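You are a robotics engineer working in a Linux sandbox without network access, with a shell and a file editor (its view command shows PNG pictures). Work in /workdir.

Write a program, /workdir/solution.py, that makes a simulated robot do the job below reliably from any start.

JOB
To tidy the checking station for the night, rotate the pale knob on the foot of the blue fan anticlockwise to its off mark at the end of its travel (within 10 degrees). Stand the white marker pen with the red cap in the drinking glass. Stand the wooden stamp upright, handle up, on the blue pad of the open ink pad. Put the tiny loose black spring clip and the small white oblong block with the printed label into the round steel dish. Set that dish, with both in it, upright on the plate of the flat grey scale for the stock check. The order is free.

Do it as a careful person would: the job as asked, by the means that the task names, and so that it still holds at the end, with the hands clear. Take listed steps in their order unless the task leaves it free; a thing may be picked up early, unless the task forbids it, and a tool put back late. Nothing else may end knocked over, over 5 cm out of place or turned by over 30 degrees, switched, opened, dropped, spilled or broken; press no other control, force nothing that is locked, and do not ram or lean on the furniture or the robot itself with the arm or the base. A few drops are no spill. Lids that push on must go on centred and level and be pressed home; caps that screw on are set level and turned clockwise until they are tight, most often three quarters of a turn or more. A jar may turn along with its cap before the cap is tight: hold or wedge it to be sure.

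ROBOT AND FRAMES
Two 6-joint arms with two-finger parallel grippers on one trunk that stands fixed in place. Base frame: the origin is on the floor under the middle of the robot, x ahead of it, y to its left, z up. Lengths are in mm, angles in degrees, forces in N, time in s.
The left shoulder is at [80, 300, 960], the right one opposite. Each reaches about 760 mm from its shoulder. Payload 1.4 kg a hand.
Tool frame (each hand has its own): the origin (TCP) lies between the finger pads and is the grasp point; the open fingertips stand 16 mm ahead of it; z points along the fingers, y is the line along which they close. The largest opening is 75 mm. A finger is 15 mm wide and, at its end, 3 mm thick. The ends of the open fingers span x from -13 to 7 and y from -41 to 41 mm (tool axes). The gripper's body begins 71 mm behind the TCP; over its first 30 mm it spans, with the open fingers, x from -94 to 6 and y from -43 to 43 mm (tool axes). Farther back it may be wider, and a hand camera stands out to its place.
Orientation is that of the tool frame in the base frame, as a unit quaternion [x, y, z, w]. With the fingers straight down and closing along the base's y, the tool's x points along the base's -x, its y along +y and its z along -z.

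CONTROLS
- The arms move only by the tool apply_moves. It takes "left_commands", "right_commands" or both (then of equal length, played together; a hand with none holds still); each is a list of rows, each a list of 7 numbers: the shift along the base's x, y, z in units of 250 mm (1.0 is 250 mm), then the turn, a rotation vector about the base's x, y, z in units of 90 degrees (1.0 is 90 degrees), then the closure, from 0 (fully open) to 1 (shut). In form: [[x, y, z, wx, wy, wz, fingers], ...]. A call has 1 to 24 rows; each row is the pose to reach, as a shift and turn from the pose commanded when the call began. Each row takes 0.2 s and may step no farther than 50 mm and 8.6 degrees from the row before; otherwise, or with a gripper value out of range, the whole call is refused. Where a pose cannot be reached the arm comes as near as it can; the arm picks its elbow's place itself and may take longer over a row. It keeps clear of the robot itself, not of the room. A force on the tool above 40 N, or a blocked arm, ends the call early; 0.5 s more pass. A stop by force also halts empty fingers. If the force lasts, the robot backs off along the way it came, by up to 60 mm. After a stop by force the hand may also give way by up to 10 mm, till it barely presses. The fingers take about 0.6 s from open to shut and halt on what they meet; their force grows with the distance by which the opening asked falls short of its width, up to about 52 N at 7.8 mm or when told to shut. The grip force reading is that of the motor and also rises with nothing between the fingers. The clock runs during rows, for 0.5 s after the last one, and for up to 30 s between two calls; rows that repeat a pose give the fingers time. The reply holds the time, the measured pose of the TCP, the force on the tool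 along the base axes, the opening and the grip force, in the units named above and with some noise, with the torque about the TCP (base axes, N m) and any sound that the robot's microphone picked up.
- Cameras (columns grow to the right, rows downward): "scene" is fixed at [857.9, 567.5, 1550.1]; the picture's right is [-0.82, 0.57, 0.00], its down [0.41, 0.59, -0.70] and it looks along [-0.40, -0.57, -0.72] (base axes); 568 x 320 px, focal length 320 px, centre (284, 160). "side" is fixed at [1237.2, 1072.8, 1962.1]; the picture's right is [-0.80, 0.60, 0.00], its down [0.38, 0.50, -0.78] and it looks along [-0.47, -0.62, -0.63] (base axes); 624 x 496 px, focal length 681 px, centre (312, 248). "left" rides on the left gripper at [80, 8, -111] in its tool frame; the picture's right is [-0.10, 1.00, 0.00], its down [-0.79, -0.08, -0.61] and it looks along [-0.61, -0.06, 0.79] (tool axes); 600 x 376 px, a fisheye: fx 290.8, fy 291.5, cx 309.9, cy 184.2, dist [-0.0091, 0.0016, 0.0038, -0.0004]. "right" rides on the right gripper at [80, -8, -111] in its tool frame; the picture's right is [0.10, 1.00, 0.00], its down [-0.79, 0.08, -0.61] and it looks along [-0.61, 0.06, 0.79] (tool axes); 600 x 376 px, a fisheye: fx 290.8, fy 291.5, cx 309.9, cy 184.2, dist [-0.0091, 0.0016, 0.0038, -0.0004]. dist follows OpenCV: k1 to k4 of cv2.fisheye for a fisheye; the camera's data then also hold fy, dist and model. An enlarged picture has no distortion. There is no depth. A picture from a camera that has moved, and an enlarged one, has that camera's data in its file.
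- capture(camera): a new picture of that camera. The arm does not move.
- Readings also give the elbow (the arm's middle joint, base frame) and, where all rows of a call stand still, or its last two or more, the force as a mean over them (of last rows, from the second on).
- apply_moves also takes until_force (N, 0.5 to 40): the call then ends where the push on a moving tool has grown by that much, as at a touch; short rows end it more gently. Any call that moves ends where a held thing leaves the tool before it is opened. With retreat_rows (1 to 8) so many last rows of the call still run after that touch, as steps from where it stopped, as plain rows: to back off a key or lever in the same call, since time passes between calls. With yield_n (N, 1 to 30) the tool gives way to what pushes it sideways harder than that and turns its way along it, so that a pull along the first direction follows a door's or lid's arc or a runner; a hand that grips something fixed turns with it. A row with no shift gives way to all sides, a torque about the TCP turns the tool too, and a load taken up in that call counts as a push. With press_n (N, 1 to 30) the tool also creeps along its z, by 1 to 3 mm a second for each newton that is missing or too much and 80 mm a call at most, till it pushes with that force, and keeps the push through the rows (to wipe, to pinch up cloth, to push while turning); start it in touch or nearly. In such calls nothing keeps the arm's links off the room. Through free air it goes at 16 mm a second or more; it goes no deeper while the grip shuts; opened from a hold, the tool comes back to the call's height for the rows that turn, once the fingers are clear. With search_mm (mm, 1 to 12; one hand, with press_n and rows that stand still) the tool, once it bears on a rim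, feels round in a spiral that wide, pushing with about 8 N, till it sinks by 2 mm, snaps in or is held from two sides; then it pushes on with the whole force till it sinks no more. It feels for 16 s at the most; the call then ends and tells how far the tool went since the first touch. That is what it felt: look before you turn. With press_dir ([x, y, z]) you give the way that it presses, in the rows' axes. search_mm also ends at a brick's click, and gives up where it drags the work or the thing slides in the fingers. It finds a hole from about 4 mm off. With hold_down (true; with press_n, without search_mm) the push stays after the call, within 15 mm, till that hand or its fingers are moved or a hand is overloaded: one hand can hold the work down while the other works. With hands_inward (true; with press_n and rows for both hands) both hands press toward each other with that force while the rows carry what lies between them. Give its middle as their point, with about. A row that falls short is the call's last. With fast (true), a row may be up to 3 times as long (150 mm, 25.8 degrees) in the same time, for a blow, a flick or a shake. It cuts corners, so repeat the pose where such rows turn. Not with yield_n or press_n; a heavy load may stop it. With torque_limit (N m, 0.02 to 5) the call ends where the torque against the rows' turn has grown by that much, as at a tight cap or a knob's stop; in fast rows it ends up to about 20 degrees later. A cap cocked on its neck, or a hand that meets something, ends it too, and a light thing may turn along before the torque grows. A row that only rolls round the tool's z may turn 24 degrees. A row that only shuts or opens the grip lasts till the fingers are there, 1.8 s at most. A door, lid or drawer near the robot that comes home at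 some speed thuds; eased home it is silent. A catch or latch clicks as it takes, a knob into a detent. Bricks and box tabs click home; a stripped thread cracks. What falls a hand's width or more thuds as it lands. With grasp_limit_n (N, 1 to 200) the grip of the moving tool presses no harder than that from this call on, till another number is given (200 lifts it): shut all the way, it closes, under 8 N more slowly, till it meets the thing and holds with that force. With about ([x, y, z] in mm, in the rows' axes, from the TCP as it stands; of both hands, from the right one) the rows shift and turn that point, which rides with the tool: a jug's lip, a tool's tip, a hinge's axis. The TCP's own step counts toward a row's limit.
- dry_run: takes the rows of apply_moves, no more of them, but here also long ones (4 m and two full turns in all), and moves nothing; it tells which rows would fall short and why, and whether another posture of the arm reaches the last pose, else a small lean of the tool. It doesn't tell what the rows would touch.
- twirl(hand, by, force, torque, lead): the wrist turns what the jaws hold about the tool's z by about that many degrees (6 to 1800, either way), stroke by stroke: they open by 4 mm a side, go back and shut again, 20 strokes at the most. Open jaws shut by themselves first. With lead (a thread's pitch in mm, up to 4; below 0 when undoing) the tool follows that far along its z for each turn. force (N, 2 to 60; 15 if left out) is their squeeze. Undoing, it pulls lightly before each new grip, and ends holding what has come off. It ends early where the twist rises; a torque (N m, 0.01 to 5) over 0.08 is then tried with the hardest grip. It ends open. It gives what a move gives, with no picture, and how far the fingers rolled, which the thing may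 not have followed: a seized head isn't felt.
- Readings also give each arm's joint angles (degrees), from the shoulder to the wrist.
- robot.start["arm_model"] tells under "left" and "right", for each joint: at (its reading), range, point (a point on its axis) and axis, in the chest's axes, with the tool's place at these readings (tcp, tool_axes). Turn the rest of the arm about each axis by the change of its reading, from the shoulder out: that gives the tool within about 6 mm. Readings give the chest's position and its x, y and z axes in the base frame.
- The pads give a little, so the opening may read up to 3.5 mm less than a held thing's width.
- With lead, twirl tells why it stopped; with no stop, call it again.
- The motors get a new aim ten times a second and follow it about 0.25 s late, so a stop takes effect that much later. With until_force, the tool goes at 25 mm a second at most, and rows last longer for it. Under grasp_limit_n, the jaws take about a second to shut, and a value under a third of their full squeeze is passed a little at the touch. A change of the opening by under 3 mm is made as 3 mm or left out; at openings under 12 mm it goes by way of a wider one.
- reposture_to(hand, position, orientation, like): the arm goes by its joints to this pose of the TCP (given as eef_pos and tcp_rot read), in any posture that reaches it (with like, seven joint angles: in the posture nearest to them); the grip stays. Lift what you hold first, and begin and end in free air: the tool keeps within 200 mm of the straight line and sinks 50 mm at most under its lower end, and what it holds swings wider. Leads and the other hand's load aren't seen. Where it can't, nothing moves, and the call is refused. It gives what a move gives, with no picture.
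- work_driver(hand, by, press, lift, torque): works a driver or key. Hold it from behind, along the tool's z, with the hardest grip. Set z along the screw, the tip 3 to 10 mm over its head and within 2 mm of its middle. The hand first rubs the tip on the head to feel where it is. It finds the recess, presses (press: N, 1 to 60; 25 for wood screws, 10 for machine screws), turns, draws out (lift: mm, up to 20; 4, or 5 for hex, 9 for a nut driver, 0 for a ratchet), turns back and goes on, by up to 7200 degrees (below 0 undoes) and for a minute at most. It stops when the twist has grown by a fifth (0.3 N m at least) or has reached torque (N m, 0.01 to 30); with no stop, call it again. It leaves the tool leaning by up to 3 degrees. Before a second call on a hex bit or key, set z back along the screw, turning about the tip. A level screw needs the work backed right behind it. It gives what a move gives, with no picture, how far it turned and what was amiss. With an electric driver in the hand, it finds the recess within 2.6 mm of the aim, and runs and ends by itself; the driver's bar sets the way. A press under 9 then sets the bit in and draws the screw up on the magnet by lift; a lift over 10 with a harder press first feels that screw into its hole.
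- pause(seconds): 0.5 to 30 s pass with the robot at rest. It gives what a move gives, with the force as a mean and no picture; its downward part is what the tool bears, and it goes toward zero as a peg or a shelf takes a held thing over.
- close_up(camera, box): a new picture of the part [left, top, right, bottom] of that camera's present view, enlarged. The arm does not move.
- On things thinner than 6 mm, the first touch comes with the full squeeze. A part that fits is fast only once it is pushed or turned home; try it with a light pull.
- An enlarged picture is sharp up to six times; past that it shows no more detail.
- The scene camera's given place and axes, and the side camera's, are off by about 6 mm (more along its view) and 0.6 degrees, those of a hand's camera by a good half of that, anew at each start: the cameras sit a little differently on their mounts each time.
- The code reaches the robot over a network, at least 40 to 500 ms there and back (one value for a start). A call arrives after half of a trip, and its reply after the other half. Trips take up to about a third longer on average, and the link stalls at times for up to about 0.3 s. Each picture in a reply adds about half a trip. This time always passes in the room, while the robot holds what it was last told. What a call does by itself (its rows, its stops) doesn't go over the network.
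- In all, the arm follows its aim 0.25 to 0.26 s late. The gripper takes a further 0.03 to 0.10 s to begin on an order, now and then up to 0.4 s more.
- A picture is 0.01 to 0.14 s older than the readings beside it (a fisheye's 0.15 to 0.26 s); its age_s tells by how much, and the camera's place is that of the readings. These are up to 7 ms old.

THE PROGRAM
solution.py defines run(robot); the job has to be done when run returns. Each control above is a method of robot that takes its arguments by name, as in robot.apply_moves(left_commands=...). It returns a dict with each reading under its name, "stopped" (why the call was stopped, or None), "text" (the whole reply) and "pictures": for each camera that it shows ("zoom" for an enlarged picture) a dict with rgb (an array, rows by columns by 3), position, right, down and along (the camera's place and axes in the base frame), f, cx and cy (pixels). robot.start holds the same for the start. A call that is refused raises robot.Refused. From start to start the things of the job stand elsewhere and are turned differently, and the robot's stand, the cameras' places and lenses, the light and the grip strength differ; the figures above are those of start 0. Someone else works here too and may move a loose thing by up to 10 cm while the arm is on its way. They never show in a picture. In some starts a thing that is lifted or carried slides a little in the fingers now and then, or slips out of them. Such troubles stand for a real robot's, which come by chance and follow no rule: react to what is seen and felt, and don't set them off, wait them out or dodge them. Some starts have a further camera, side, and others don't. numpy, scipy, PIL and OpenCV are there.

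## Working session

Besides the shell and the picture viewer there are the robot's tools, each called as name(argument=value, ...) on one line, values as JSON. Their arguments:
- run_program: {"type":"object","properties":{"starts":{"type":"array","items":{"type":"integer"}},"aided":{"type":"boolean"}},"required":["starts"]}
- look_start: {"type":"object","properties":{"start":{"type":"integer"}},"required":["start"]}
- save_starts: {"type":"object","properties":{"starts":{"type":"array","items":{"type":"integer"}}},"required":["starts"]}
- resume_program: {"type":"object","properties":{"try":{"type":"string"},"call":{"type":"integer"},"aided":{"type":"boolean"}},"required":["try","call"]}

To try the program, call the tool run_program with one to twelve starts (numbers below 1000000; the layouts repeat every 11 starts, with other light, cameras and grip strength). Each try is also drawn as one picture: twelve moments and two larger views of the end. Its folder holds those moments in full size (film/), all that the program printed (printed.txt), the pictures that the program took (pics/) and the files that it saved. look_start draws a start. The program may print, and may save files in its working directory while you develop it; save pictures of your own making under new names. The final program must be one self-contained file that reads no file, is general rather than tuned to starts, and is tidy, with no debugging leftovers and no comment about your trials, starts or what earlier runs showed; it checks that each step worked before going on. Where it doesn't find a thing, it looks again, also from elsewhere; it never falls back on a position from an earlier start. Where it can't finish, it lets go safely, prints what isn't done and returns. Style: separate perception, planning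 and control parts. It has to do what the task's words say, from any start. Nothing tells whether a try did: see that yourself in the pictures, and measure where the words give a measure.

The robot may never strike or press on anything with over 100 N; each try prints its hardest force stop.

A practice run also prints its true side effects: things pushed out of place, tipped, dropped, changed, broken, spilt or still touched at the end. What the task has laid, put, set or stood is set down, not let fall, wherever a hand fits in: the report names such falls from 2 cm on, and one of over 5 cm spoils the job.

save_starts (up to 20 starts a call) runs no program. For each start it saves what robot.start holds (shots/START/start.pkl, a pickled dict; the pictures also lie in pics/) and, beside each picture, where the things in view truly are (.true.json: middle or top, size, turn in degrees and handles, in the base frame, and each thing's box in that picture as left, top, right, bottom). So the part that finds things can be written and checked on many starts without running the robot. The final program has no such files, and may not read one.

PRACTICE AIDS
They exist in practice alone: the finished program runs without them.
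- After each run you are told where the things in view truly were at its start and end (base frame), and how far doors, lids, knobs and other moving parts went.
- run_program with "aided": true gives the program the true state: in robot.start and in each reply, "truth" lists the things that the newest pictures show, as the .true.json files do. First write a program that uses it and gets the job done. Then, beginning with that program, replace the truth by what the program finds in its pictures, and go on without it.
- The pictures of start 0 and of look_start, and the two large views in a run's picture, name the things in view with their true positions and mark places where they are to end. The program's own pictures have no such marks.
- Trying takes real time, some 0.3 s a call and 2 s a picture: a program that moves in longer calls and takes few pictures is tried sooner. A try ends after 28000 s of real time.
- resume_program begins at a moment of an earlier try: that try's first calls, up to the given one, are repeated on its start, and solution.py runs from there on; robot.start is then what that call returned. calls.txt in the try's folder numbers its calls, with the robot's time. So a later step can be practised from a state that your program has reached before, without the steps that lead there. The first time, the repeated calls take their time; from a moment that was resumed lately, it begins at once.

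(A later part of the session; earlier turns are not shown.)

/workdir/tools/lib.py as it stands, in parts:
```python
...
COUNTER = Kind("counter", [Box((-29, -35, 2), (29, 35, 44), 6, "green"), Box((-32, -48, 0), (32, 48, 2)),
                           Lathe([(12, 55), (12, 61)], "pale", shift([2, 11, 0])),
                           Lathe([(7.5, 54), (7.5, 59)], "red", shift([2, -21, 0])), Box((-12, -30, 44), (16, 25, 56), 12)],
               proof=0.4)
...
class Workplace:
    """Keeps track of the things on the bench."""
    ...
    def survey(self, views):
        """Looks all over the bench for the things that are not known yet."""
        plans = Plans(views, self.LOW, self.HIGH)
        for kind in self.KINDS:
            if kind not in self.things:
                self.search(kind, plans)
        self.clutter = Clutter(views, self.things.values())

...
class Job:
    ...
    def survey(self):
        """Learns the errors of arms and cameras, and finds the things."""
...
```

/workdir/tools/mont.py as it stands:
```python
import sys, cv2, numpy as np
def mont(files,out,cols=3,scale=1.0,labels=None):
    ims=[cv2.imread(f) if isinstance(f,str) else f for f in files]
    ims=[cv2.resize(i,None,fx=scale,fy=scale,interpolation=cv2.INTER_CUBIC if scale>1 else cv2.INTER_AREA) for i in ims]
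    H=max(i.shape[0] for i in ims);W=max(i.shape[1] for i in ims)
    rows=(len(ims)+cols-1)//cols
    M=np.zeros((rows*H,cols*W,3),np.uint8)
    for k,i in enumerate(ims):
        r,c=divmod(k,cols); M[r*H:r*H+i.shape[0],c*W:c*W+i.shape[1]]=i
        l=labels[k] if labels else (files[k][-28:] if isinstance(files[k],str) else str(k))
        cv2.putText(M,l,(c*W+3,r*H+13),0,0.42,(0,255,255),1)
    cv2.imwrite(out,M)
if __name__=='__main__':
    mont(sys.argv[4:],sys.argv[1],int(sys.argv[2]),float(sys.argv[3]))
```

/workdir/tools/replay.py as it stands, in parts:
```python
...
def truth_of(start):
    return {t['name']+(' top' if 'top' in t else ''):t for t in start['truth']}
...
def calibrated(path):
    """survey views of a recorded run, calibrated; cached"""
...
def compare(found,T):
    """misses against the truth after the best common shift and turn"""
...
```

```bash
cd /workdir && cat src/e_control.py src/f_job.py
```

```text
# ======================================================================================================
# Control
# ======================================================================================================

class Hand:
    """Moves one soft arm through true joint angles, making up for its errors, its friction and its load."""

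    FRICTION = np.radians([0.2, 0.62, 0.5, 0.38, 0.32, 0.3])
    STIFFNESS = np.array([80.0, 80.0, 80.0, 40.0, 15.0, 15.0])
    JOINT_STEP = np.radians([7, 7, 8, 8, 8, 9])

    def __init__(self, robot, side):
        self.robot, self.side = robot, side
        self.nominal = Chain(robot.start["arm_model"][side], np.array(robot.start["chest position"]))
        self.drift, self.read_joints = np.zeros(6), None
        self.take(robot.start)
        self.lens = inverse(self.read_pose) @ camera_pose(robot.start["pictures"][side])
        self.errors = ArmErrors(self.nominal, self.lens)
        self.chain = self.errors.chain
        self.body = Body(self.chain, self.lens)
        self.command = self.read_pose
        self.closure = 0.0
        self.force = np.zeros(3)
        self.grasp = None

    def take(self, reply):
        self.read_pose = shift(reply[self.side + "_eef_pos"])
        self.read_pose[:3, :3] = Rotation.from_quat(reply[self.side + "_tcp_rot"]).as_matrix()
        joints = self.nominal.solve(self.read_pose)[0]
        if self.read_joints is not None:
            self.drift = np.clip(self.drift + (joints - self.read_joints) / (0.15 * DEG), -1, 1)
        self.read_joints = joints
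        self.opening = reply[self.side + "_width"]

    @property
    def joints(self):
        return self.read_joints + self.errors.deviation(self.read_joints, self.drift)

    @property
    def pose(self):
        return self.chain.forward(self.joints)

    @property
    def load(self):
        return self.grasp.load if self.grasp else None

    def solve(self, poses):
        """True joint angles for tool poses, and the room to the limits, which hold for the angles as read."""
        joints, room = self.chain.solve(poses)
        read = joints - self.errors.deviation(self.chain.SQUARE, 0.0)
        limits = self.chain.limits
        to_limits = np.minimum(read - limits[:, 0], limits[:, 1] - read).min(-1)
        return joints, np.minimum(np.minimum(room + 2 * DEG, to_limits), (read[..., 2] - 24 * DEG) / 2)

    def give(self, joints, force):
        """How much farther the joints have to be aimed for the tool to exert a force."""
        levers = self.chain.jacobian(joints, self.chain.forward(joints)[..., :3, 3])[..., :3, :]
        return np.einsum("...aj,...a->...j", levers, force) / 1000 / self.STIFFNESS

    def send(self, aims, closures=None, **options):
        """Plays rows that aim the motors at the given joint angles."""
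        poses = self.nominal.forward(np.clip(aims, self.chain.limits[:, 0] + 0.5 * DEG, self.chain.limits[:, 1] - 0.5 * DEG))
        closures = np.full(len(poses), self.closure) if closures is None else closures
        rows, last = [], self.command
        for pose, closure in zip(poses, closures):
            size = max(np.linalg.norm(pose[:3, 3] - last[:3, 3]) / 48, np.linalg.norm(rotation_between(last, pose)) / (8.3 * DEG))
            rows.extend((step, closure) for step in between(last, pose, np.linspace(0, 1, int(size) + 2)[1:]))
            last = pose
        for first in range(0, len(rows), 24):
            part = rows[first:first + 24]
            commands = [[*map(float, (pose[:3, 3] - self.command[:3, 3]) / 250),
                         *map(float, rotation_between(self.command, pose) / (np.pi / 2)), float(closure)]
                        for pose, closure in part]
            reply = self.robot.apply_moves(**{self.side + "_commands": commands}, **options)
            self.take(reply)
            self.command, self.closure = part[-1]
            if reply["stopped"]:
                self.command = self.read_pose
                raise Trouble(f"the {self.side} arm was stopped ({reply['stopped']})")

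    def paced(self, path, speed):
        """The rows of a way through joint angles that starts and ends gently and keeps under a speed (mm a row)."""
        poses = self.chain.forward(path)
        lengths = np.max([np.linalg.norm(np.diff(poses[:, :3, 3], axis=0), axis=-1) / speed,
                          np.linalg.norm(rotation_between(poses[:-1], poses[1:]), axis=-1) / (min(speed / 4, 8) * DEG),
                          np.abs(np.diff(path, axis=0) / self.JOINT_STEP).max(-1)], 0)
        marks = np.r_[0, np.cumsum(lengths + 1e-9)]
        count = int(marks[-1]) + 4
        pace = np.minimum(np.minimum(np.arange(1, count + 1) / 2, np.arange(count, 0, -1) / 5), 1)
        along = np.cumsum(pace) / pace.sum() * marks[-1]
        return np.transpose([np.interp(along, marks, column) for column in path.T])

    def follow(self, path, speed=40.0, opening=None, rest=1):
        """Goes through a row of true joint angles, from where the arm is; the fingers move on the way."""
        rows = self.paced(np.vstack([self.joints, path]), speed)
        drift, drifts = self.drift, []
        for step in np.diff(np.vstack([self.joints, rows]), axis=0):
            drift = np.clip(drift + step / (0.1 * DEG), -1, 1)
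            drifts.append(drift)
        aims = rows - self.errors.deviation(rows, np.array(drifts)) + self.FRICTION * drifts + self.give(rows, self.force)
        if opening is not None:
            self.closure = 1 - opening / FULL_OPENING
        self.send(np.vstack([aims] + [aims[-1]] * rest))
        self.drift = drift

    def line(self, target, speed=20.0, **options):
        """Goes straight to a tool pose."""
        joints, room = self.solve(between(self.pose, target, np.linspace(0, 1, 13)[1:]))
        if room.min() < -3 * DEG:
            raise Trouble(f"the {self.side} arm cannot reach that far")
        self.follow(joints, speed, **options)

    def settle(self, target, tolerance=1.2, tries=4):
        """Nudges the joints that friction has left short of a tool pose. Returns the distance that remains."""
        goal = self.solve(target)[0]
        for _ in range(tries):
            if np.linalg.norm(self.pose[:3, 3] - target[:3, 3]) < tolerance:
                break
            levers = np.linalg.norm(self.chain.jacobian(goal, target[:3, 3])[:3], axis=0)
            short = goal - self.joints
            way = np.sign(short) * (np.abs(short) * levers > 0.35 * tolerance)
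            load = self.give(goal, self.force)
            lead = self.nominal.solve(self.command)[0] - self.read_joints - load
            lead = np.where(way != 0, short + way * np.maximum(0.8 * self.FRICTION, way * lead), 0.6 * lead)
            self.send(np.tile(self.read_joints + load + lead, (2, 1)))
        return np.linalg.norm(self.pose[:3, 3] - target[:3, 3])

    def wait(self):
        self.take(self.robot.pause(seconds=0.5))

    def fingers(self, opening, force=None, steps=1):
        """Opens or shuts the fingers with the arm at rest."""
        closures = np.r_[np.linspace(self.closure, 1 - opening / FULL_OPENING, steps + 1)[1:], 1 - opening / FULL_OPENING]
        options = {"grasp_limit_n": force} if force else {}
        self.send(np.tile(self.nominal.solve(self.command)[0], (len(closures), 1)), closures, **options)


class Cameras:
    """Takes pictures, with the robot's own body masked out of them."""

    def __init__(self, robot, hands):
        self.robot, self.hands = robot, hands
        self.balances = {side: Balance() for side in (None, *SIDES)}
        read = camera_pose(robot.start["pictures"]["scene"])
        self.overview = self.view(robot.start["pictures"]["scene"], Station(read, read.copy()))

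    def view(self, picture, station):
        view = View(picture, station, self.balances[station.side])
        for hand in self.hands.values():
            own = view.station.side == hand.side
            tool = view.station.pose @ inverse(hand.errors.mount()) if own else hand.pose
            hulls = [apply(tool, np.vstack(pair)) for slices in gripper_slices(hand.opening) for pair in zip(slices, slices[1:])]
            view.hide_hulls(hulls, (1.5 if hand.errors.sightings else 5) if own else 8)
            if not own:
                view.hide_balls(*hand.body.bulk(hand.joints))
        return view

    def from_hand(self, hand):
        for _ in range(3):
            picture = self.robot.capture(camera=hand.side)["pictures"][hand.side]
            if np.linalg.norm(picture["position"] - (hand.read_pose @ hand.lens)[:3, 3]) < 0.7:
                break
            hand.wait()
        station = Station(camera_pose(picture), None, hand.side, hand.read_joints, hand.drift)
        station.pose = hand.errors.camera(station)[0]
        return self.view(picture, station)

    def enlarged(self, view, points):
        """A new, enlarged picture of the part of a view that holds some points, in a list that is empty if none does."""
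        pixels = view.project(points)
        low, high = np.clip([pixels.min(0), pixels.max(0)], 0, view.size).round().astype(int)
        if np.min(high - low) < 16:
            return []
        reply = self.robot.close_up(camera=view.station.side or "scene", box=[*map(int, low), *map(int, high)])
        return [self.view(reply["pictures"]["zoom"], view.station)]




def push_round(hand, stroke):
    """Pushes the knob's ridge along its arc, harder as long as it stays put, until it is at its stop."""
    start = stroke.pose(stroke.start, 5)
    hand.line(moved(start, 4 * Z), 6)
    hand.line(start, 3)
    hand.settle(start)
    angle, force, stalls = stroke.start - 10 * DEG, 0.8, 0
    while force < 7 and angle < stroke.end + 8 * DEG and (stalls < 2 or angle < stroke.end - 15 * DEG):
        arc = np.linspace(angle, min(angle + 24 * DEG, stroke.end + 16 * DEG), 4)[1:]
        hand.force = force * heading(arc[0] + np.pi / 2)
        hand.follow(hand.solve(stroke.pose(arc))[0], 3)
        reached = stroke.angle(hand.pose)
        if np.linalg.norm((stroke.pose(reached) - hand.pose)[:3, 3]) > 7:
            break
        stalls = stalls + 1 if reached < angle + 7 * DEG else 0
        force = force + 1.0 if stalls else 0.7 * force
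        angle = max(angle, reached)
    hand.force = np.zeros(3)
    hand.line(moved(hand.pose, 10 * Z - 22 * hand.pose[:3, 2] * (1, 1, 0)), 6)
# ======================================================================================================
# The job
# ======================================================================================================

HOMES = {DISH: SCALE, BLOCK: DISH, CLIP: DISH, STAMP: PAD, PEN: GLASS}
SURVEY = ((400, 300, 930, 0, -4, 0), (470, 380, 980, 0, 12, 50), (480, 240, 1000, -10, 30, 0),
          (450, 130, 970, 10, 12, -60), (400, 100, 960, -60, 20, 0))
SECOND_SURVEY = ((330, 360, 960, 20, 0, 30), (540, 330, 990, 0, 35, -30), (520, 120, 990, -25, 25, 30), (340, 170, 950, -30, 0, 0))


def around(point, size):
    return box_corners(point - size, point + size)


class Job:
    def __init__(self, robot):
        self.robot = robot
        self.hands = {side: Hand(robot, side) for side in SIDES}
        self.cameras = Cameras(robot, self.hands)
        self.calibration = Calibration({side: hand.errors for side, hand in self.hands.items()})
        self.workplace = Workplace()
        self.things = self.workplace.things
        self.done = set()

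    # ---- Moving about ---------------------------------------------------------------------------------

    def obstacles(self, hand):
        return Obstacles(self.workplace.others(hand.load and hand.load.kind), self.workplace.clutter)

    def go(self, hand, pose, opening=None):
        """Takes a hand to a pose, once the other one is out of the way."""
        for other in self.hands.values():
            if other is not hand:
                self.park(other)
        self.travel(hand, pose, opening)

    def travel(self, hand, pose, opening=None):
        legs = plan_route(hand, pose, self.obstacles(hand), max(hand.opening, opening or 0), hand.load)
        for leg in legs:
            hand.follow(leg, 25 if hand.load else 42, opening, rest=int(leg is legs[-1]))

    def park(self, hand):
        if np.linalg.norm((hand.pose - rest_pose(hand))[:3, 3]) > 30:
            self.travel(hand, rest_pose(hand))

    # ---- Looking --------------------------------------------------------------------------------------

    def tour(self, stops):
        """Pictures of the whole bench: from both hands, high over it, and from the scene camera."""
        views = []
        for hand in self.hands.values():
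            self.fly(hand, rest_pose(hand))
        for hand, outward in zip(self.hands.values(), (1, -1)):
            for x, y, z, yaw, pitch, roll in stops:
                self.fly(hand, shift([x, outward * y, z]) @ tool_axes(outward * yaw * DEG, pitch * DEG, outward * roll * DEG))
                views.append(self.cameras.from_hand(hand))
            self.fly(hand, rest_pose(hand))
        for x, y in itertools.product((400, 640), (-330, -90, 150, 390)):
            views += self.cameras.enlarged(self.cameras.overview, around(np.array([x, y, BENCH + 20]), np.array([130, 130, 20])))
        return views

    def fly(self, hand, pose):
        if np.linalg.norm((hand.pose - pose)[:3, 3]) < 30:
            return
        if self.workplace.clutter:
            self.travel(hand, pose, FULL_OPENING)
        else:
            hand.follow(swing(hand, hand.pose, pose, False)[0], 45)

    def survey(self):
        """Learns the errors of arms and cameras, and finds the things."""
        views = self.tour(SURVEY)
        for side, hand in self.hands.items():
            hand.errors.sightings = find_fingertips([view for view in views if view.station.side == side], hand.lens, hand.opening)
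        self.calibration.add(views, (40, 12, 4))
        for side, balance in self.cameras.balances.items():
            balance.learn([view for view in views if view.station.side == side])
        self.workplace.survey(views)
        if len(self.things) < len(Workplace.KINDS):
            self.survey_again(views)

    def survey_again(self, earlier=()):
        views = self.tour(SECOND_SURVEY)
        self.calibration.add(views, (12, 4))
        self.workplace.survey([*earlier, *views])

    def glance(self, hand, *things):
        """New pictures from a hand where it is: a whole one, and an enlarged one of each thing."""
        view = self.cameras.from_hand(hand)
        self.calibration.add([view], (6, 3))
        return sum((self.cameras.enlarged(view, around(thing.middle, thing.kind.radius + 12)) for thing in things), [view])

    def look_at(self, hand, thing, taken=()):
        pose, _ = plan_look(hand, thing.middle, min(thing.kind.radius, 110), self.obstacles(hand).without(thing.kind), taken)
        if pose is None:
            raise Trouble(f"there is no place to look at the {thing.kind.name} from")
        self.go(hand, pose, FULL_OPENING)
        return self.glance(hand, thing)

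    def nearest_hand(self, thing):
        return min(self.hands.values(), key=lambda hand: np.linalg.norm(thing.middle - hand.chain.points[0]))

    def locate(self, hand, kind):
        """Finds out where a thing is now: where it was, near there, or anywhere on the bench."""
        views = []
        for attempt in range(2):
            views += self.look_at(hand, self.things[kind], [view.place for view in views])
            if self.recognise(kind, views):
                return
        views += self.cameras.enlarged(self.cameras.overview, around(self.things[kind].middle, np.array([150, 150, 40])))
        if not self.workplace.search_near(kind, views):
            del self.things[kind]
        raise Trouble(f"the {kind.name} is not where it was")

    def recognise(self, kind, views):
        if kind is PEN and self.workplace.is_placed(PEN, GLASS):
            return self.workplace.confirm_pen_in_glass(sharpest(self.things[kind], views))
        return self.workplace.confirm(kind, sharpest(self.things[kind], views))

    def require(self, *kinds):
        if any(kind not in self.things for kind in kinds):
            self.survey_again()
        for kind in kinds:
            if kind not in self.things:
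                raise Trouble(f"the {kind.name} is nowhere to be seen")

    # ---- The knob -------------------------------------------------------------------------------------

    def read_knob(self, hand):
        seat = Thing(KNOB, self.things[FAN].pose @ KNOB_SEAT)
        views = self.look_at(hand, seat)
        views += self.look_at(hand, seat, [views[0].place])
        return self.workplace.read_knob(sharpest(seat, views))

    def switch_off_fan(self):
        self.require(FAN)
        hand = self.nearest_hand(self.things[FAN])
        for pushes in range(5):
            knob, setting = self.read_knob(hand)
            if abs(setting) < 6 * DEG:
                return
            stroke, cost = plan_stroke(hand, knob, setting, self.obstacles(hand))
            if cost == np.inf:
                raise Trouble("the fan's knob is out of reach")
            self.go(hand, stroke.standby(), 0.0)
            views = sharpest(knob, self.glance(hand, knob))
            across = np.array([np.r_[unit(np.cross(knob.middle - views[0].place, Z)), 0, 0, 0], np.r_[Z, 0, 0, 0]])
            stroke.axis = fit(knob, views, (), (5, 3, 2), across).place
            push_round(hand, stroke)
        raise Trouble("the fan's knob does not come to its off mark")

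    # ---- Moving things --------------------------------------------------------------------------------

    def plan(self, kind, hands):
        plans = [(*plan_transfer(hand, self.things[kind], self.things[HOMES[kind]], self.obstacles(hand)), hand) for hand in hands]
        grasp, _, _, hand = min(plans, key=lambda plan: plan[2])
        if grasp is None:
            raise Trouble(f"there is no way to bring the {kind.name} to the {HOMES[kind].name}")
        return hand, grasp

    def bring_home(self, kind):
        self.require(kind, HOMES[kind])
        if self.workplace.is_placed(kind, HOMES[kind]):
            hand = self.nearest_hand(self.things[kind])
        else:
            hand, _ = self.plan(kind, self.hands.values())
            self.locate(hand, HOMES[kind])
            self.locate(hand, kind)
            self.pick_up(hand, self.plan(kind, [hand])[1])
            self.deliver(hand)
        self.locate(hand, kind)
        if not self.workplace.is_placed(kind, HOMES[kind]):
            raise Trouble(f"the {kind.name} is not in its place")

    def pick_up(self, hand, grasp):
        kind = grasp.load.kind
        handling, before = HANDLING[kind], self.things[kind]
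        self.go(hand, moved(grasp.pose, grasp.approach), grasp.opening)
        views = sharpest(before, self.glance(hand, before))
        if not self.workplace.confirm(kind, views):
            raise Trouble(f"the {kind.name} is no longer where it was")
        grasp.pose = self.things[kind].pose @ inverse(before.pose) @ grasp.pose
        near = moved(grasp.pose, 0.35 * grasp.approach)
        hand.line(near, 15)
        hand.settle(near, 1.5)
        hand.line(grasp.pose, 8)
        if hand.settle(grasp.pose) > 5:
            raise Trouble(f"the fingers do not get round the {kind.name}")
        grasp.load.pose = shift(((inverse(hand.pose) @ grasp.pose)[:3, 3]) * (1, 0, 1)) @ grasp.load.pose
        hand.fingers(0.0, handling.force)
        if abs(hand.opening - grasp.width + 1.5) > 6:
            raise Trouble(f"the fingers missed the {kind.name}")
        hand.grasp, hand.force = grasp, handling.weight * Z
        lifted = moved(grasp.pose, 30 * Z + 0.4 * grasp.approach * (1, 1, 0))
        hand.line(lifted, 10)
        hand.settle(lifted, 3)
        self.check_load(hand)

    def check_load(self, hand):
        """Looks at what a hand holds, and notes how it sits in the fingers. Returns the pictures."""
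        load = hand.load
        held = Thing(load.kind, hand.pose @ load.pose)
        views = self.glance(hand, held)
        tool = views[0].station.pose @ inverse(hand.errors.mount())
        seen = fit_load(load, tool, sharpest(held, views))
        if seen.quality > 0.45:
            hand.grasp.load = seen
        return views

    def deliver(self, hand):
        kind = hand.load.kind
        home = HOMES[kind]
        release = self.plan_release(hand)
        for _ in range(3):
            self.go(hand, moved(release.pose, release.approach))
            views = self.check_load(hand)
            views += self.cameras.enlarged(self.cameras.overview, around(self.things[home].middle, np.array([130, 130, 40])))
            held = Thing(kind, hand.pose @ hand.load.pose)
            self.workplace.confirm(home, sharpest(self.things[home], views), [held])
            earlier, release = release, self.plan_release(hand)
            if np.linalg.norm((release.pose - earlier.pose)[:3] * (100, 100, 100, 1)) < 40:
                break
        self.set_down(hand, release)

    def plan_release(self, hand):
        release = plan_release(hand, hand.grasp, self.things[HOMES[hand.load.kind]], self.obstacles(hand))
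        if release is None:
            raise Trouble(f"there is no way to set the {hand.load.kind.name} down")
        return release

    def set_down(self, hand, release):
        above, grasp = moved(release.pose, release.approach), hand.grasp
        hand.line(above, 15)
        hand.settle(above, 2)
        hand.line(moved(release.pose, 6 * Z), 12, rest=0)
        hand.settle(moved(release.pose, 6 * Z), 2)
        hand.force = np.zeros(3)
        hand.line(moved(release.pose, -2.5 * Z), 4)
        self.things[grasp.load.kind] = Thing(grasp.load.kind, release.pose @ grasp.load.pose)
        hand.grasp = None
        hand.fingers(grasp.width + RELEASE_PLAY, steps=3)
        hand.line(moved(release.pose, 45 * unit(Z - 0.5 * release.pose[:3, 2])), 10)

    def let_go(self, hand):
        """After trouble: puts back what a hand still holds, and draws the hand clear."""
        hand.wait()
        if hand.grasp and hand.opening > hand.grasp.width - 5:
            back = Release(hand.grasp.pose, 25 * Z, 0.0)
            self.travel(hand, moved(back.pose, back.approach))
            self.set_down(hand, back)
        hand.grasp, hand.force = None, np.zeros(3)

    # ---- The whole ------------------------------------------------------------------------------------

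    def work(self, steps=(KNOB, *HOMES)):
        self.survey()
        troubles = {}
        for _ in range(4):
            for kind in steps:
                for attempt in range(2):
                    if kind not in self.done:
                        try:
                            self.switch_off_fan() if kind is KNOB else self.bring_home(kind)
                            self.done.add(kind)
                        except Trouble as trouble:
                            troubles[kind] = trouble
                            print(kind.name, trouble)
                            for hand in self.hands.values():
                                self.let_go(hand)
        for hand in self.hands.values():
            self.park(hand)


def sharpest(thing, views):
    return best_views(thing, views)


def run(robot):
    Job(robot).work()
```

```bash
cd /workdir && cat dev/trace.py build.py tools/replay.py; ls runs dev tools /tmp/*.py
```

```text
import pickle, time, traceback, inspect
np.set_printoptions(precision=1, suppress=True, linewidth=200)
LOG = open("log.txt", "w")
STATE = {"t": 0, "n": 0, "truth": {}}
def log(*a): print(f"[{STATE['n']} {STATE['t']:.0f}s]", *a, file=LOG, flush=True)
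class Recorder:
    def __init__(self, robot):
        self.robot, self.start, self.Refused, self.calls = robot, robot.start, robot.Refused, []
    def __getattr__(self, name):
        def call(**k):
            r = getattr(self.robot, name)(**k)
            STATE["n"] += 1; STATE["t"] = r.get("time_s", STATE["t"]); STATE["reply"] = r
            for t in r.get("truth") or []: STATE["truth"][t["name"] + (" top" if "top" in t else "")] = t
            extra = [l for l in r["text"].split("\n") if any(w in l.lower() for w in ("sound", "heard", "click", "thud", "short", "stopped"))]
            if r.get("stopped") or extra: log("  REPLY", name, r.get("stopped"), extra)
            return r
        return call
def wrap_method(cls, name, show):
    old = getattr(cls, name) if inspect.isclass(cls) else cls[name]
    def new(*a, **k):
        t0 = time.process_time()
        try:
            r = old(*a, **k)
        except Trouble as e:
            log("  TROUBLE in", name, e); raise
        text = show(r, *a, **k)
        if text: log(name, text, f"cpu {time.process_time() - t0:.1f}" if time.process_time() - t0 > 3 else "")
        return r
    setattr(cls, name, new) if inspect.isclass(cls) else cls.__setitem__(name, new)
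def brief(t): return f"{t.kind.name} {t.place} yaw {np.degrees(yaw_of(t.pose)):.0f} tilt {np.degrees(t.tilt):.0f} q{t.quality:.2f}"
def tool(hand, pose):
    j, room = hand.solve(pose)
    return f"{hand.side[0]} {pose[:3, 3]} p{np.degrees(np.arccos(-pose[2, 2])):.0f} j5 {np.degrees(j[4]) - 90:.0f} j6 {np.degrees(j[5]):.0f} r{np.degrees(room):.0f}"
FITS = []
_fit = fit
def fit(thing, views, others=(), *a, **k):
    r = _fit(thing, views, others, *a, **k); STATE["fit"] = (thing, r, others); return r
def snap(label, thing, others=()):
    pickle.dump(dict(kind=thing.kind.name, pose=thing.pose, before=STATE["fit"][0].pose, others=[(o.kind.name, o.pose) for o in others], truth=dict(STATE["truth"]),
                     views=[dict(png=cv2.imencode(".png", v.rgb)[1], clear=np.packbits(v.clear > .5), focal=v.focal, centre=v.centre, bend=v.bend, pose=v.station.pose, offset=v.balance.offset) for v in thing.views]),
                open(f"fit_{STATE['n']:03d}_{label}.pkl", "wb"))
    ims = []
    for v in thing.views[:3]:
        c = thing.middle; ray = unit(c - v.place); r = unit(np.cross(ray, Z)); d = np.cross(ray, r); half = thing.kind.radius * 1.2 + 12
        g = np.linspace(-half, half, 300); P = c + g[None, :, None] * r + g[:, None, None] * d
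        im = cv2.remap(np.ascontiguousarray(v.rgb[..., ::-1]), v.project(P).astype(np.float32), None, cv2.INTER_CUBIC)
        if v.shows(apply(thing.pose, thing.kind.corners)):
            P, N, off, ev, share, pixel = sightlines(thing, v, others, 2.0)
            q = P - v.place; q = q * (np.linalg.norm(c - v.place) / (q @ ray))[:, None] + v.place - c
            good = ev[:, np.abs(off) < 1.2 + pixel / 2].max(1) > .5 if len(P) else []
            for p, ok in zip(np.c_[q @ r, q @ d] / half * 149.5 + 149.5, good):
                cv2.circle(im, tuple(int(x) for x in np.clip(p, -999, 9999) * 16), 12, (0, 255, 0) if ok else (0, 0, 255), -1, cv2.LINE_AA, 4)
        cv2.putText(im, f"{STATE['n']} {label} {thing.quality:.2f}", (2, 296), 0, 0.45, (0, 255, 255), 1)
        cv2.imwrite(f"fit_{STATE['n']:03d}_{label}_{len(ims)}.jpg", im); ims.append(im)
def last_fit(label):
    a, b, others = STATE["fit"]; snap(label + "_" + b.kind.name.replace(" ", ""), b, others)
    return f"{brief(b)} moved {b.middle - a.middle} {np.degrees(np.linalg.norm(rotation_between(a.pose, b.pose))):.1f}d views {len(b.views)}"
G = globals()
wrap_method(Workplace, "survey", lambda r, w, v: "; ".join(f"{t.kind.name} {t.place[:2].round()} {t.quality:.2f}" for t in w.things.values()))
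wrap_method(Workplace, "confirm", lambda r, w, k, *a: f"{r} " + last_fit("confirm"))
wrap_method(Workplace, "confirm_pen_in_glass", lambda r, w, *a: f"{r} " + (snap("penglass", w.things[PEN], w.others(PEN)) or brief(w.things[PEN])))
wrap_method(Workplace, "search_near", lambda r, w, k, *a: f"{r} " + (snap("search", w.things[k], w.others(k)) or brief(w.things[k])))
wrap_method(Workplace, "read_knob", lambda r, w, v: (snap("knob", r[0]) or "") + f"{brief(r[0])} setting {np.degrees(r[1]):.1f} true {STATE['truth'].get('desk fan speed dial', {}).get('now')}")
wrap_method(G, "fit_load", lambda r, load, t, v: last_fit("load") + f" in tool {r.middle - load.middle} {np.degrees(rotation_between(load.pose, r.pose))}")
_push = push_round
def push_round(hand, stroke):
    log("standby", last_fit("standby")); _push(hand, stroke)
wrap_method(G, "plan_stroke", lambda r, h, *a: f"cost {r[1]:.1f} start {np.degrees(r[0].start):.0f} yaw {np.degrees(np.arctan2(r[0].axes[1, 2], r[0].axes[0, 2])):.0f} " + tool(h, r[0].pose(r[0].start)))
wrap_method(G, "plan_transfer", lambda r, h, t, *a: f"{t.kind.name} " + (f"{r[0].cost:.1f}+{r[1].cost:.1f} {tool(h, r[0].pose)} -> {tool(h, r[1].pose)}" if r[0] else h.side + " none"))
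wrap_method(G, "plan_route", lambda r, h, e, *a: f"{len(r)} legs to {tool(h, e)}")
wrap_method(Hand, "settle", lambda r, h, t, *a: f"{(h.pose - t)[:3, 3]}")
wrap_method(Hand, "line", lambda r, h, t, *a, **k: f"{t[:3, 3]} miss {(h.pose - t)[:3, 3]}")
wrap_method(Hand, "fingers", lambda r, h, o, *a, **k: f"asked {o:.0f} got {h.opening} force {STATE['reply'][h.side + '_grasp_force']}")
wrap_method(Stroke, "angle", lambda r, s, p: f"left {np.degrees(s.end - r):.0f} off {(p - s.pose(r))[:3, 3]} F {np.linalg.norm(JOB.hands['right'].force):.1f} felt {STATE['reply']['right_contact_force']}")
_add = Calibration.add
def add(c, views, searches):
    before = views[0].station.pose.copy(); _add(c, views, searches); s = views[0].station
    if s.side: log("calib", (s.pose - before)[:3, 3], "support", c.support(s), "model", (c.errors[s.side].camera(s)[0] - s.pose)[:3, 3])
Calibration.add = add
STEPS = (KNOB, *HOMES)
def run(robot):
    global JOB
    JOB = Job(Recorder(robot))
    try:
        JOB.work(STEPS)
    except Exception:
        log(traceback.format_exc()); print("CRASH", traceback.format_exc()[-300:])
    log("end", [k.name for k in JOB.done])
"""build.py [dev file ...]: writes lib.py (all sources) and solution.py (sources plus dev hooks, if any)."""
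import glob, sys
text = "\n\n".join(open(f).read().strip("\n") + "\n" for f in sorted(glob.glob("/workdir/src/*.py")))
open("/workdir/tools/lib.py", "w").write(text)
if sys.argv[1:] != ["lib"]:
    for name in sys.argv[1:]:
        text += "\n\n" + open(f"/workdir/dev/{name}.py").read()
    open("/workdir/solution.py", "w").write(text)
compile(text, "solution.py", "exec")
import sys,pickle,time; sys.path.insert(0,'/workdir/tools')
from lib import *
from mont import mont
np.set_printoptions(precision=2,suppress=True,linewidth=170)
def load(path):
    """hands, cameras, list of views of a recorded run (masks made as in the run)"""
    start,calls=pickle.load(open(path+'/log.pkl','rb'))
    class R: pass
    r=R(); r.start=start
    hands={s:Hand(r,s) for s in SIDES}; cams=Cameras(r,hands); views=[]; last={}
    for name,k,rep in calls:
        if name in('apply_moves','pause'):
            for s in SIDES:
                if s+'_commands' in k: hands[s].take(rep)
        elif name=='capture':
            r.capture=lambda camera: rep
            c=k['camera']
            if c=='scene': v=cams.overview=cams.view(rep['pictures']['scene'],cams.overview.station)
            else: v=cams.from_hand(hands[c])
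            last[c]=v; v.kind='full'; views.append(v)
        elif name=='close_up':
            c=k['camera']; v=cams.view(rep['pictures']['zoom'],last.get(c,cams.overview).station); v.kind='zoom'; views.append(v)
    return start,hands,cams,views
def truth_of(start):
    return {t['name']+(' top' if 'top' in t else ''):t for t in start['truth']}
def bgr(v): return np.ascontiguousarray(v.rgb[...,::-1])
def landmark_errors(views,T):
    """offset of a few coloured landmarks from the truth, median over views"""
    out={}
    marks={'pad':(T['ink pad top']['top'],75,lambda r,g,b:b>1.45*r),
           'block':(np.add(T['LED driver']['centre'],[0,0,4]),60,lambda r,g,b:(b>105)&(b>.75*r)),
           'tare':(T['check scale tare button']['centre'],28,lambda r,g,b:g<75)}
    if 'count key' in T: marks['key']=(np.add(T['count key']['centre'],[0,0,1]),32,lambda r,g,b:b>125)
    for n,(c,h,f) in marks.items():
        c=np.array(c,float); g=np.arange(-h,h+.1,.5); P=c+g[:,None,None]*X+g[None,:,None]*Y; res=[]
        for v in views:
            px=v.project(P)
            if sample(v.clear,px).min()<.9 or unit(v.place-c)[2]<.55: continue
            m=f(*cv2.split(sample(v.rgb,px).astype(float))).astype(np.uint8)
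            m=cv2.morphologyEx(m,cv2.MORPH_CLOSE,square(9))
            k,lab,st,cen=cv2.connectedComponentsWithStats(m)
            if k<2: continue
            i=1+st[1:,4].argmax(); (u,w),_,_=cv2.minAreaRect(np.argwhere(lab==i).astype(np.float32)); res.append((u*.5-h,w*.5-h))
        if res: out[n]=(len(res),np.median(res,0).round(1))
    return out

def calibrated(path):
    """survey views of a recorded run, calibrated; cached"""
    import os
    if os.path.exists(path+'/cal.pkl'):
        out=pickle.load(open(path+'/cal.pkl','rb'))
        for b in {v.balance for v in out[2]}: b.learn([v for v in out[2] if v.balance is b])
        return out
    start,hands,cams,views=load(path)
    for s,h in hands.items(): h.errors.sightings=find_fingertips([v for v in views if v.station.side==s and v.kind=='full'],h.lens,75)
    use=[v for v in views if v.station.side or v.kind=='zoom']
    C=Calibration({s:h.errors for s,h in hands.items()}); C.add(use,[40,12,4])
    for s,b in cams.balances.items(): b.learn([v for v in use if v.station.side==s])
    out=(start,{s:h.errors for s,h in hands.items()},use,[C.support(s) for s in C.stations])
    pickle.dump(out,open(path+'/cal.pkl','wb')); return out
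def crop(v,c,half,px=400):
    c=np.array(c,float); ray=unit(c-v.place); r=unit(np.cross(ray,Z)); d=np.cross(ray,r)
    g=np.linspace(-half,half,px); P=c+g[None,:,None]*r+g[:,None,None]*d
    im=cv2.remap(bgr(v),v.project(P).astype(np.float32),None,cv2.INTER_CUBIC)
    def pr(Q):
        q=Q-v.place; q=q*(np.linalg.norm(c-v.place)/(q@ray))[...,None]+v.place-c
        return np.stack([q@r,q@d],-1)/half*(px-1)/2+(px-1)/2
    return im,pr
def dots(im,pr,P,col=(0,255,0),r=12):
    for p in pr(np.array(P,float).reshape(-1,3)): cv2.circle(im,tuple(np.round(np.clip(p,-999,9999)*16).astype(int)),r,col,-1,cv2.LINE_AA,4)
def overlay(t,v,px=400,others=(),zoom=1.15,hidden=False):
    im,pr=crop(v,t.middle,t.kind.radius*zoom+5,px)
    P,N,off,ev,share,pixel=sightlines(t,v,others,2.0)
    if hidden:
        for p in t.kind.parts:
            if not p.colour: dots(im,pr,apply(t.pose,p.vertices),(255,200,0),9)
    if len(P):
        good=ev[:,np.abs(off)<1.2+pixel/2].max(1)>.5
        dots(im,pr,P[good]); dots(im,pr,P[~good],(0,0,255))
    return im

def ortho(views,pose,z,half,px=400,n=3):
    """best views laid flat in a thing's frame (x down, y right), with a 10 mm dot grid"""
    g=np.linspace(-half,half,px); P=apply(pose,(g[:,None,None]*X+g[None,:,None]*Y+z*Z).reshape(-1,3)).reshape(px,px,3)
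    c=P[px//2,px//2]; vs=sorted(views,key=lambda v:-sample(v.clear,v.project(P[::20,::20])).mean()**3*v.focal[0]/np.linalg.norm(c-v.place))[:n]
    im=np.mean([cv2.remap(bgr(v),v.project(P).astype(np.float32),None,cv2.INTER_CUBIC) for v in vs],0).astype(np.uint8)
    for a in range(-int(half//10)*10,int(half),10):
        for b in range(-int(half//10)*10,int(half),10):
            cv2.circle(im,(int((b+half)/2/half*(px-1)*16),int((a+half)/2/half*(px-1)*16)),10,(0,0,255) if a%50==0 or b%50==0 else (0,255,255),-1,cv2.LINE_AA,4)
    return im
NAMES={'scale':'check scale','dish':'steel parts dish','ink pad':'ink pad top','glass':'tumbler','block':'LED driver','pen':'marker pen','stamp':'rubber stamp','clip':'spare clip','fan':'desk fan speed dial'}
def compare(found,T):
    """misses against the truth after the best common shift and turn"""
    A,B,N=[],[],[]
    for t in found:
        if t.kind.name in NAMES:
            e=T[NAMES[t.kind.name]]; B.append(e.get('centre',e.get('top'))[:2]); N.append(t)
            A.append((t.pose@KNOB_SEAT)[:2,3] if t.kind is FAN else t.place[:2])
    A,B=np.array(A),np.array(B); M=cv2.estimateAffinePartial2D(A,B,ransacReprojThreshold=4)[0]
    ang=np.arctan2(M[1,0],M[0,0]); R=turn(Z,ang)[:2,:2]; d=A@R.T-B; d-=np.median(d,0); out=[]
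    for t,m in zip(N,d):
        e=T[NAMES[t.kind.name]]; y=np.degrees(yaw_of(t.pose)+ang)
        if t.kind is PAD: u=np.subtract(T['ink pad']['centre'],e['top']); y=wrap(y-np.degrees(np.arctan2(u[1],u[0])),360)
        elif t.kind is FAN: y-=125
        elif t.kind in (PEN,BLOCK,STAMP): y=wrap(y-e['yaw'],180)
        out.append(f"{t.kind.name} {m[0]:.1f},{m[1]:.1f}"+(f" {y:.0f}d" if t.kind.period else '')+f" q{t.quality:.2f}")
    return '; '.join(out)
KIND={k.name:k for k in (FAN,SCALE,DISH,PAD,COUNTER,GLASS,BLOCK,PEN,STAMP,CLIP)}
def world(n):
    """hands, things and clutter of a recorded survey"""
    import os
    if not os.path.exists(f'/tmp/world{n}.pkl'):
        start,errors,use,sup=calibrated(f'runs/007_start{n}')
        found=[Thing(KIND[k],p) for k,p in pickle.load(open(f'/tmp/found{n}.pkl','rb')) if k!='clip']
        found.append(Plans(use,(300,-540),(820,560)).find(CLIP,found))
        pickle.dump((start,{s:e.values for s,e in errors.items()},[(t.kind.name,t.pose) for t in found],Clutter(use,found)),open(f'/tmp/world{n}.pkl','wb'))
    start,vals,found,cl=pickle.load(open(f'/tmp/world{n}.pkl','rb'))
    class R: pass
    r=R(); r.start=start; hands={s:Hand(r,s) for s in SIDES}
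    for s in SIDES: hands[s].errors.change(vals[s]-hands[s].errors.values)
    return hands,{KIND[k]:Thing(KIND[k],p) for k,p in found},cl
def describe(hand,pose):
    j,room=hand.solve(pose); z=pose[:3,2]
    return f"p{np.degrees(np.arccos(-z[2])):.0f} j5 {np.degrees(j[4])-90:.0f} j6 {np.degrees(j[5]):.0f} r{np.degrees(room):.0f}"
KIND['knob']=KNOB
def load_fit(path):
    d=pickle.load(open(path,'rb')); views=[]
    for e in d['views']:
        v=View.__new__(View); v.rgb=cv2.imdecode(e['png'],1); v.size=np.array(v.rgb.shape[1::-1]); v.clear=np.unpackbits(e['clear'])[:v.rgb[...,0].size].reshape(v.rgb.shape[:2]).astype(np.float32)
        v.focal,v.centre,v.bend=e['focal'],e['centre'],e['bend']; v.station=Station(e['pose'],e['pose']); v.balance=Balance(); v.balance.offset=e['offset']; views.append(v)
    k=KIND[d['kind']]
    return Thing(k,d['pose']),Thing(k,d['before']),views,[Thing(KIND[n],p) for n,p in d['others']],d['truth']
/tmp/c1.py
/tmp/c2.py
/tmp/c3.py
/tmp/c4.py
/tmp/c5.py
/tmp/c6.py
/tmp/cal0.py
/tmp/f1.py
/tmp/f2.py
/tmp/f3.py
/tmp/f4.py
/tmp/f5.py
/tmp/f6.py
/tmp/f7.py
/tmp/f8.py
/tmp/k1.py
/tmp/kl.py
/tmp/m1.py
/tmp/m2.py
/tmp/ov.py
/tmp/p1.py
/tmp/p2.py
/tmp/p3.py
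/tmp/p4.py
/tmp/p5.py
/tmp/p6.py
/tmp/t.py
/tmp/t1.py
/tmp/t2.py
/tmp/t3.py
/tmp/t4.py
/tmp/t5.py
/tmp/t6.py
/tmp/t7.py
/tmp/t8.py

dev:
knob.py
src_run009
survey.py
trace.py

runs:
002_start0
003_start0
004_start0
004_start1
004_start11
005_start0
006_start0
007_start100
007_start101
007_start102
007_start103
007_start104
007_start105
007_start106
007_start107
007_start108
007_start109
007_start110
008_start100
008_start104
008_start105
009_start100
009_start104
009_start105

tools:
__pycache__
cam.py
dev.py
fitm.py
kin.py
lib.py
mont.py
replay.py
sfm.py
tab.py
```

```bash
cd /workdir && cat /tmp/f5.py; echo ------; cat /tmp/f8.py; echo -----; cat /tmp/kl.py; echo ----; cat /tmp/c6.py; echo; cat dev/knob.py; ls runs/009_start105 | head -80; cat start0/pics/000_scene.true.json 2>/dev/null | head -5
```

```text
import sys; sys.path.insert(0,'/workdir/tools')
from replay import *
for n in sys.argv[1:]:
    start,errors,use,sup=calibrated(f'runs/007_start{n}'); t0=time.time()
    pl=Plans(use,(260,-540),(900,560)); found=[]; miss=[]
    for k in (FAN,SCALE,DISH,PAD,COUNTER,GLASS,BLOCK,PEN,STAMP,CLIP):
        t=pl.find(k,found)
        if t is None: miss.append((k.name,[(g.place[:2].tolist(),round(float(g.quality),2),round(float(fit(g,best_views(g,use),found).quality),2)) for g in pl.guesses(k,np.eye(4),BENCH,found,2)]))
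        else: found.append(t)
    print(n,round(time.time()-t0),compare(found,truth_of(start)),'counter',[round(float(t.quality),2) for t in found if t.kind is COUNTER],miss or '')
    pickle.dump([(t.kind.name,t.pose) for t in found],open(f'/tmp/found{n}.pkl','wb'))
------
import sys; sys.path.insert(0,'/workdir/tools')
from replay import *
start,errors,use,sup=calibrated('runs/007_start105'); hands,T,cl=world(105); t=T[CLIP]; print(t.place)
mont([overlay(t,v,300,zoom=2.5) for v in best_views(t,use)],'v/a.png',5)
-----
import sys,re
for f in sys.argv[1:]:
    print(f); line=''
    for l in open(f):
        m=re.search(r'left (\S+) off \[(.*?)\] F (\S+) felt \[(.*?),(.*?),',l)
        if m: o=[float(x) for x in m[2].split()]; line+=f" {m[1]}/{o[0]:.0f},{o[1]:.0f},{o[2]:.0f}/{float(m[4]):.0f},{float(m[5]):.0f}"
        elif 'click' in l: line+=' CLICK'
        elif 'read_knob' in l:
            if line: print('   ',line)
            if line or not 'first' in dir(): print('  true',l.split('true')[1].strip()); first=1
            line=''
----
import sys,glob; sys.path.insert(0,'/workdir/tools')
from replay import *
ims=[];lab=[]
start=pickle.load(open('runs/007_start100/cal.pkl','rb'))[1]
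for f in sorted(glob.glob('runs/009_start*/fit_*_load_*.pkl')):
    n=int(f.split('_')[-3]); run=f[14:17]
    if (run,n) in (('105',432),('105',491),('105',552),('105',596),('105',603),('105',615),('105',727),('104',354),('104',411),('104',640),('100',233),('100',292),('100',424)): continue
    t,b,vs,o,T=load_fit(f); v=vs[0]
    tools=[v.station.pose@inverse(start[s].mount()) for s in SIDES]
    side=0 if t.kind in (STAMP,PEN) else 1
    tool=tools[side]; load=Thing(t.kind,inverse(tool)@b.pose)
    t0=time.time(); r=fit_load(load,tool,vs); q0=fit(b,vs,(),()).quality
    print(run,n,t.kind.name,f"old {t.quality:.2f} prior {q0:.2f} new {r.quality:.2f}",r.middle-load.middle,np.degrees(rotation_between(load.pose,r.pose)),round(time.time()-t0,1))
    ims.append(overlay(Thing(t.kind,tool@r.pose),v,220)); lab.append(f"{run} {n}")
mont(ims,'v/a.png',7,labels=lab)

STEPS = (KNOB,)
calls.txt
film
film.png
fit_068_knob.pkl
fit_068_knob_0.jpg
fit_068_knob_1.jpg
fit_077_standby_knob.pkl
fit_077_standby_knob_0.jpg
fit_1013_knob.pkl
fit_1013_knob_0.jpg
fit_1013_knob_1.jpg
fit_105_knob.pkl
fit_105_knob_0.jpg
fit_105_knob_1.jpg
fit_114_standby_knob.pkl
fit_114_standby_knob_0.jpg
fit_1191_confirm_clip.pkl
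fit_1191_confirm_clip_0.jpg
fit_140_knob.pkl
fit_140_knob_0.jpg
fit_140_knob_1.jpg
fit_150_standby_knob.pkl
fit_150_standby_knob_0.jpg
fit_173_knob.pkl
fit_173_knob_0.jpg
fit_173_knob_1.jpg
fit_183_standby_knob.pkl
fit_183_standby_knob_0.jpg
fit_209_knob.pkl
fit_209_knob_0.jpg
fit_209_knob_1.jpg
fit_213_standby_knob.pkl
fit_213_standby_knob_0.jpg
fit_239_knob.pkl
fit_239_knob_0.jpg
fit_239_knob_1.jpg
fit_248_standby_knob.pkl
fit_248_standby_knob_0.jpg
fit_271_knob.pkl
fit_271_knob_0.jpg
fit_271_knob_1.jpg
fit_275_standby_knob.pkl
fit_275_standby_knob_0.jpg
fit_302_knob.pkl
fit_302_knob_0.jpg
fit_302_knob_1.jpg
fit_312_standby_knob.pkl
fit_312_standby_knob_0.jpg
fit_337_knob.pkl
fit_337_knob_0.jpg
fit_337_knob_1.jpg
fit_341_standby_knob.pkl
fit_341_standby_knob_0.jpg
fit_365_knob.pkl
fit_365_knob_0.jpg
fit_365_knob_1.jpg
fit_374_standby_knob.pkl
fit_374_standby_knob_0.jpg
fit_396_confirm_scale.pkl
fit_396_confirm_scale_0.jpg
fit_399_confirm_dish.pkl
fit_399_confirm_dish_0.jpg
fit_407_confirm_dish.pkl
fit_407_confirm_dish_0.jpg
fit_423_load_dish.pkl
fit_423_load_dish_0.jpg
fit_432_load_dish.pkl
fit_432_load_dish_0.jpg
fit_433_confirm_scale.pkl
fit_433_confirm_scale_0.jpg
fit_433_confirm_scale_1.jpg
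fit_452_confirm_dish.pkl
fit_452_confirm_dish_0.jpg
fit_455_confirm_dish.pkl
fit_455_confirm_dish_0.jpg
fit_455_confirm_dish_1.jpg
fit_456_search.pkl
fit_456_search_0.jpg
fit_456_search_1.jpg
fit_456_search_2.jpg
```

View /workdir/start0/pics/000_side.png

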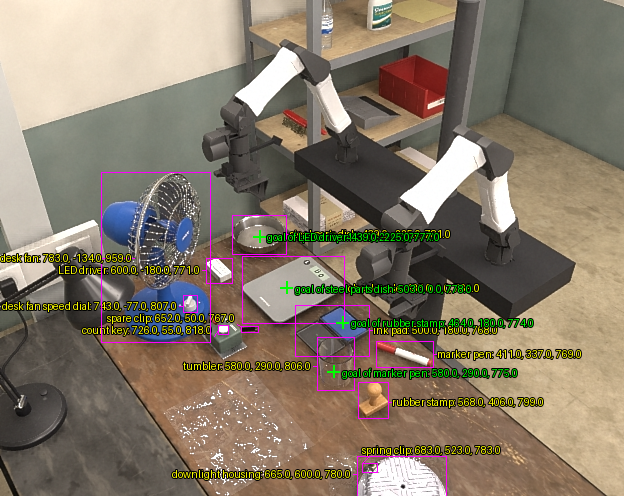

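```bash
cd /workdir && python build.py lib && cat > /tmp/s1.py <<'EOF'
import sys; sys.path.insert(0,'/workdir/tools')
from replay import *
for n in sys.argv[1:]:
    start,errors,use,sup=calibrated(f'runs/007_start{n}'); t0=time.time()
    w=Workplace(); w.survey(use); found=list(w.things.values())
    print(n,round(time.time()-t0),compare(found,truth_of(start)),'counter',[round(float(t.quality),2) for t in found if t.kind is COUNTER],[k.name for k in w.KINDS if k not in w.things] or '',flush=True)
    pickle.dump([(t.kind.name,t.pose) for t in found],open(f'/tmp/found{n}.pkl','wb'))
EOF
export OMP_NUM_THREADS=1; (python /tmp/s1.py 100 101 102 103 104 105 > /tmp/s1a.txt 2>&1 & python /tmp/s1.py 106 107 108 109 110 > /tmp/s1b.txt 2>&1; wait); cat /tmp/s1a.txt /tmp/s1b.txt
```

```text
100 17 fan -1.6,0.2 1d q0.79; scale 0.6,0.1 0d q0.88; dish 0.0,0.7 q0.82; ink pad -0.0,-0.9 0d q0.86; glass 0.4,0.2 q0.53; block 0.2,0.0 -1d q0.93; pen 0.1,-2.0 0d q0.86; stamp -0.3,-0.6 -3d q0.72; clip -0.2,-1.7 -33d q0.80 counter [0.71] 
101 17 fan -2.6,2.7 0d q0.77; scale 3.6,-0.5 -1d q0.66; dish 1.4,5.0 q0.86; ink pad 1.2,0.0 -0d q0.79; glass -0.6,-0.4 q0.63; block 0.0,4.7 -0d q0.94; pen 1.4,-2.4 -0d q0.82; stamp -0.2,-1.9 -0d q0.68; clip -0.6,0.3 -33d q0.85 counter [0.72] 
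102 16 fan -0.4,1.1 -0d q0.81; scale 0.0,-0.7 0d q0.90; dish -0.6,0.5 q0.82; ink pad 0.1,-0.2 1d q0.82; glass 0.8,0.4 q0.65; block 0.4,-0.2 -0d q0.94; pen 0.5,0.6 0d q0.81; stamp -1.1,0.0 1d q0.82; clip -0.2,-1.0 -34d q0.83 counter [0.71] 
103 17 fan -0.2,1.3 -1d q0.80; scale 0.9,-1.1 0d q0.87; dish -0.6,0.4 q0.82; ink pad 0.0,-0.1 1d q0.77; glass 0.6,0.5 q0.50; block 0.2,0.2 -0d q0.92; pen 1.1,0.0 0d q0.85; stamp -0.3,-0.1 -1d q0.76; clip -0.1,-1.5 -32d q0.75 counter [0.71] 
104 13 fan -0.3,0.0 0d q0.75; scale 0.2,-0.6 0d q0.89; dish -1.2,-1.2 q0.81; ink pad 0.0,0.0 -0d q0.83; glass 1.2,0.3 q0.62; block 1.1,-1.2 -0d q0.94; pen -0.4,0.3 0d q0.88; stamp -1.2,1.5 0d q0.82; clip 0.6,-1.5 -33d q0.85 counter [0.72] 
105 12 fan 0.6,0.9 -2d q0.83; scale 1.0,-1.0 -0d q0.79; dish 0.0,0.9 q0.85; ink pad -0.4,-0.0 -0d q0.83; glass -1.0,-0.6 q0.63; block -0.0,0.2 0d q0.94; pen 1.5,0.8 -0d q0.75; stamp 0.1,0.0 -1d q0.81; clip -0.2,-1.7 -32d q0.81 counter [0.75] 
106 16 fan -1.6,0.2 1d q0.76; scale 0.9,0.0 0d q0.89; dish -0.6,-0.4 q0.84; ink pad -0.1,0.1 0d q0.85; glass 0.9,0.0 q0.53; block 1.0,-0.2 0d q0.92; pen -1.5,-0.6 -0d q0.80; stamp 0.0,0.1 -0d q0.79; clip 0.3,-1.1 -33d q0.85 counter [0.69] 
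107 16 fan -1.1,1.2 0d q0.80; scale 0.9,-0.2 0d q0.84; dish -0.7,0.0 q0.83; ink pad 0.3,0.4 -0d q0.85; glass 0.0,0.6 q0.59; block 0.4,0.4 -0d q0.92; pen 1.3,-0.3 -0d q0.79; stamp -0.6,-0.6 -1d q0.79; clip -0.1,-0.7 -33d q0.82 counter [0.71] 
108 16 fan -0.1,1.5 -1d q0.78; scale 1.1,0.0 1d q0.86; dish -0.8,0.5 q0.85; ink pad -0.2,0.1 -1d q0.82; glass 0.7,-0.2 q0.58; block 0.4,0.3 0d q0.95; pen 0.6,-1.4 0d q0.88; stamp 0.0,-0.1 -1d q0.77; clip -0.3,-1.1 -33d q0.87 counter [0.72] 
109 18 fan -0.5,2.2 -1d q0.80; scale 1.7,2.3 0d q0.76; dish 1.3,2.2 q0.85; ink pad -0.1,-0.2 0d q0.80; glass 0.4,0.0 q0.57; block 0.0,1.4 -0d q0.94; pen 2.2,-0.3 0d q0.83; stamp -0.3,-0.9 2d q0.78; clip -0.5,-0.7 -34d q0.81 counter [0.7] 
110 15 fan -1.4,2.1 -0d q0.77; scale 1.4,2.1 0d q0.81; dish 0.2,2.2 q0.83; ink pad 0.0,-0.1 -0d q0.74; glass 0.2,0.0 q0.54; block -0.1,1.8 -0d q0.93; pen 0.8,-0.4 -0d q0.94; stamp -0.8,-1.3 3d q0.75; clip -0.9,-0.7 -33d q0.74 counter [0.7] 
```

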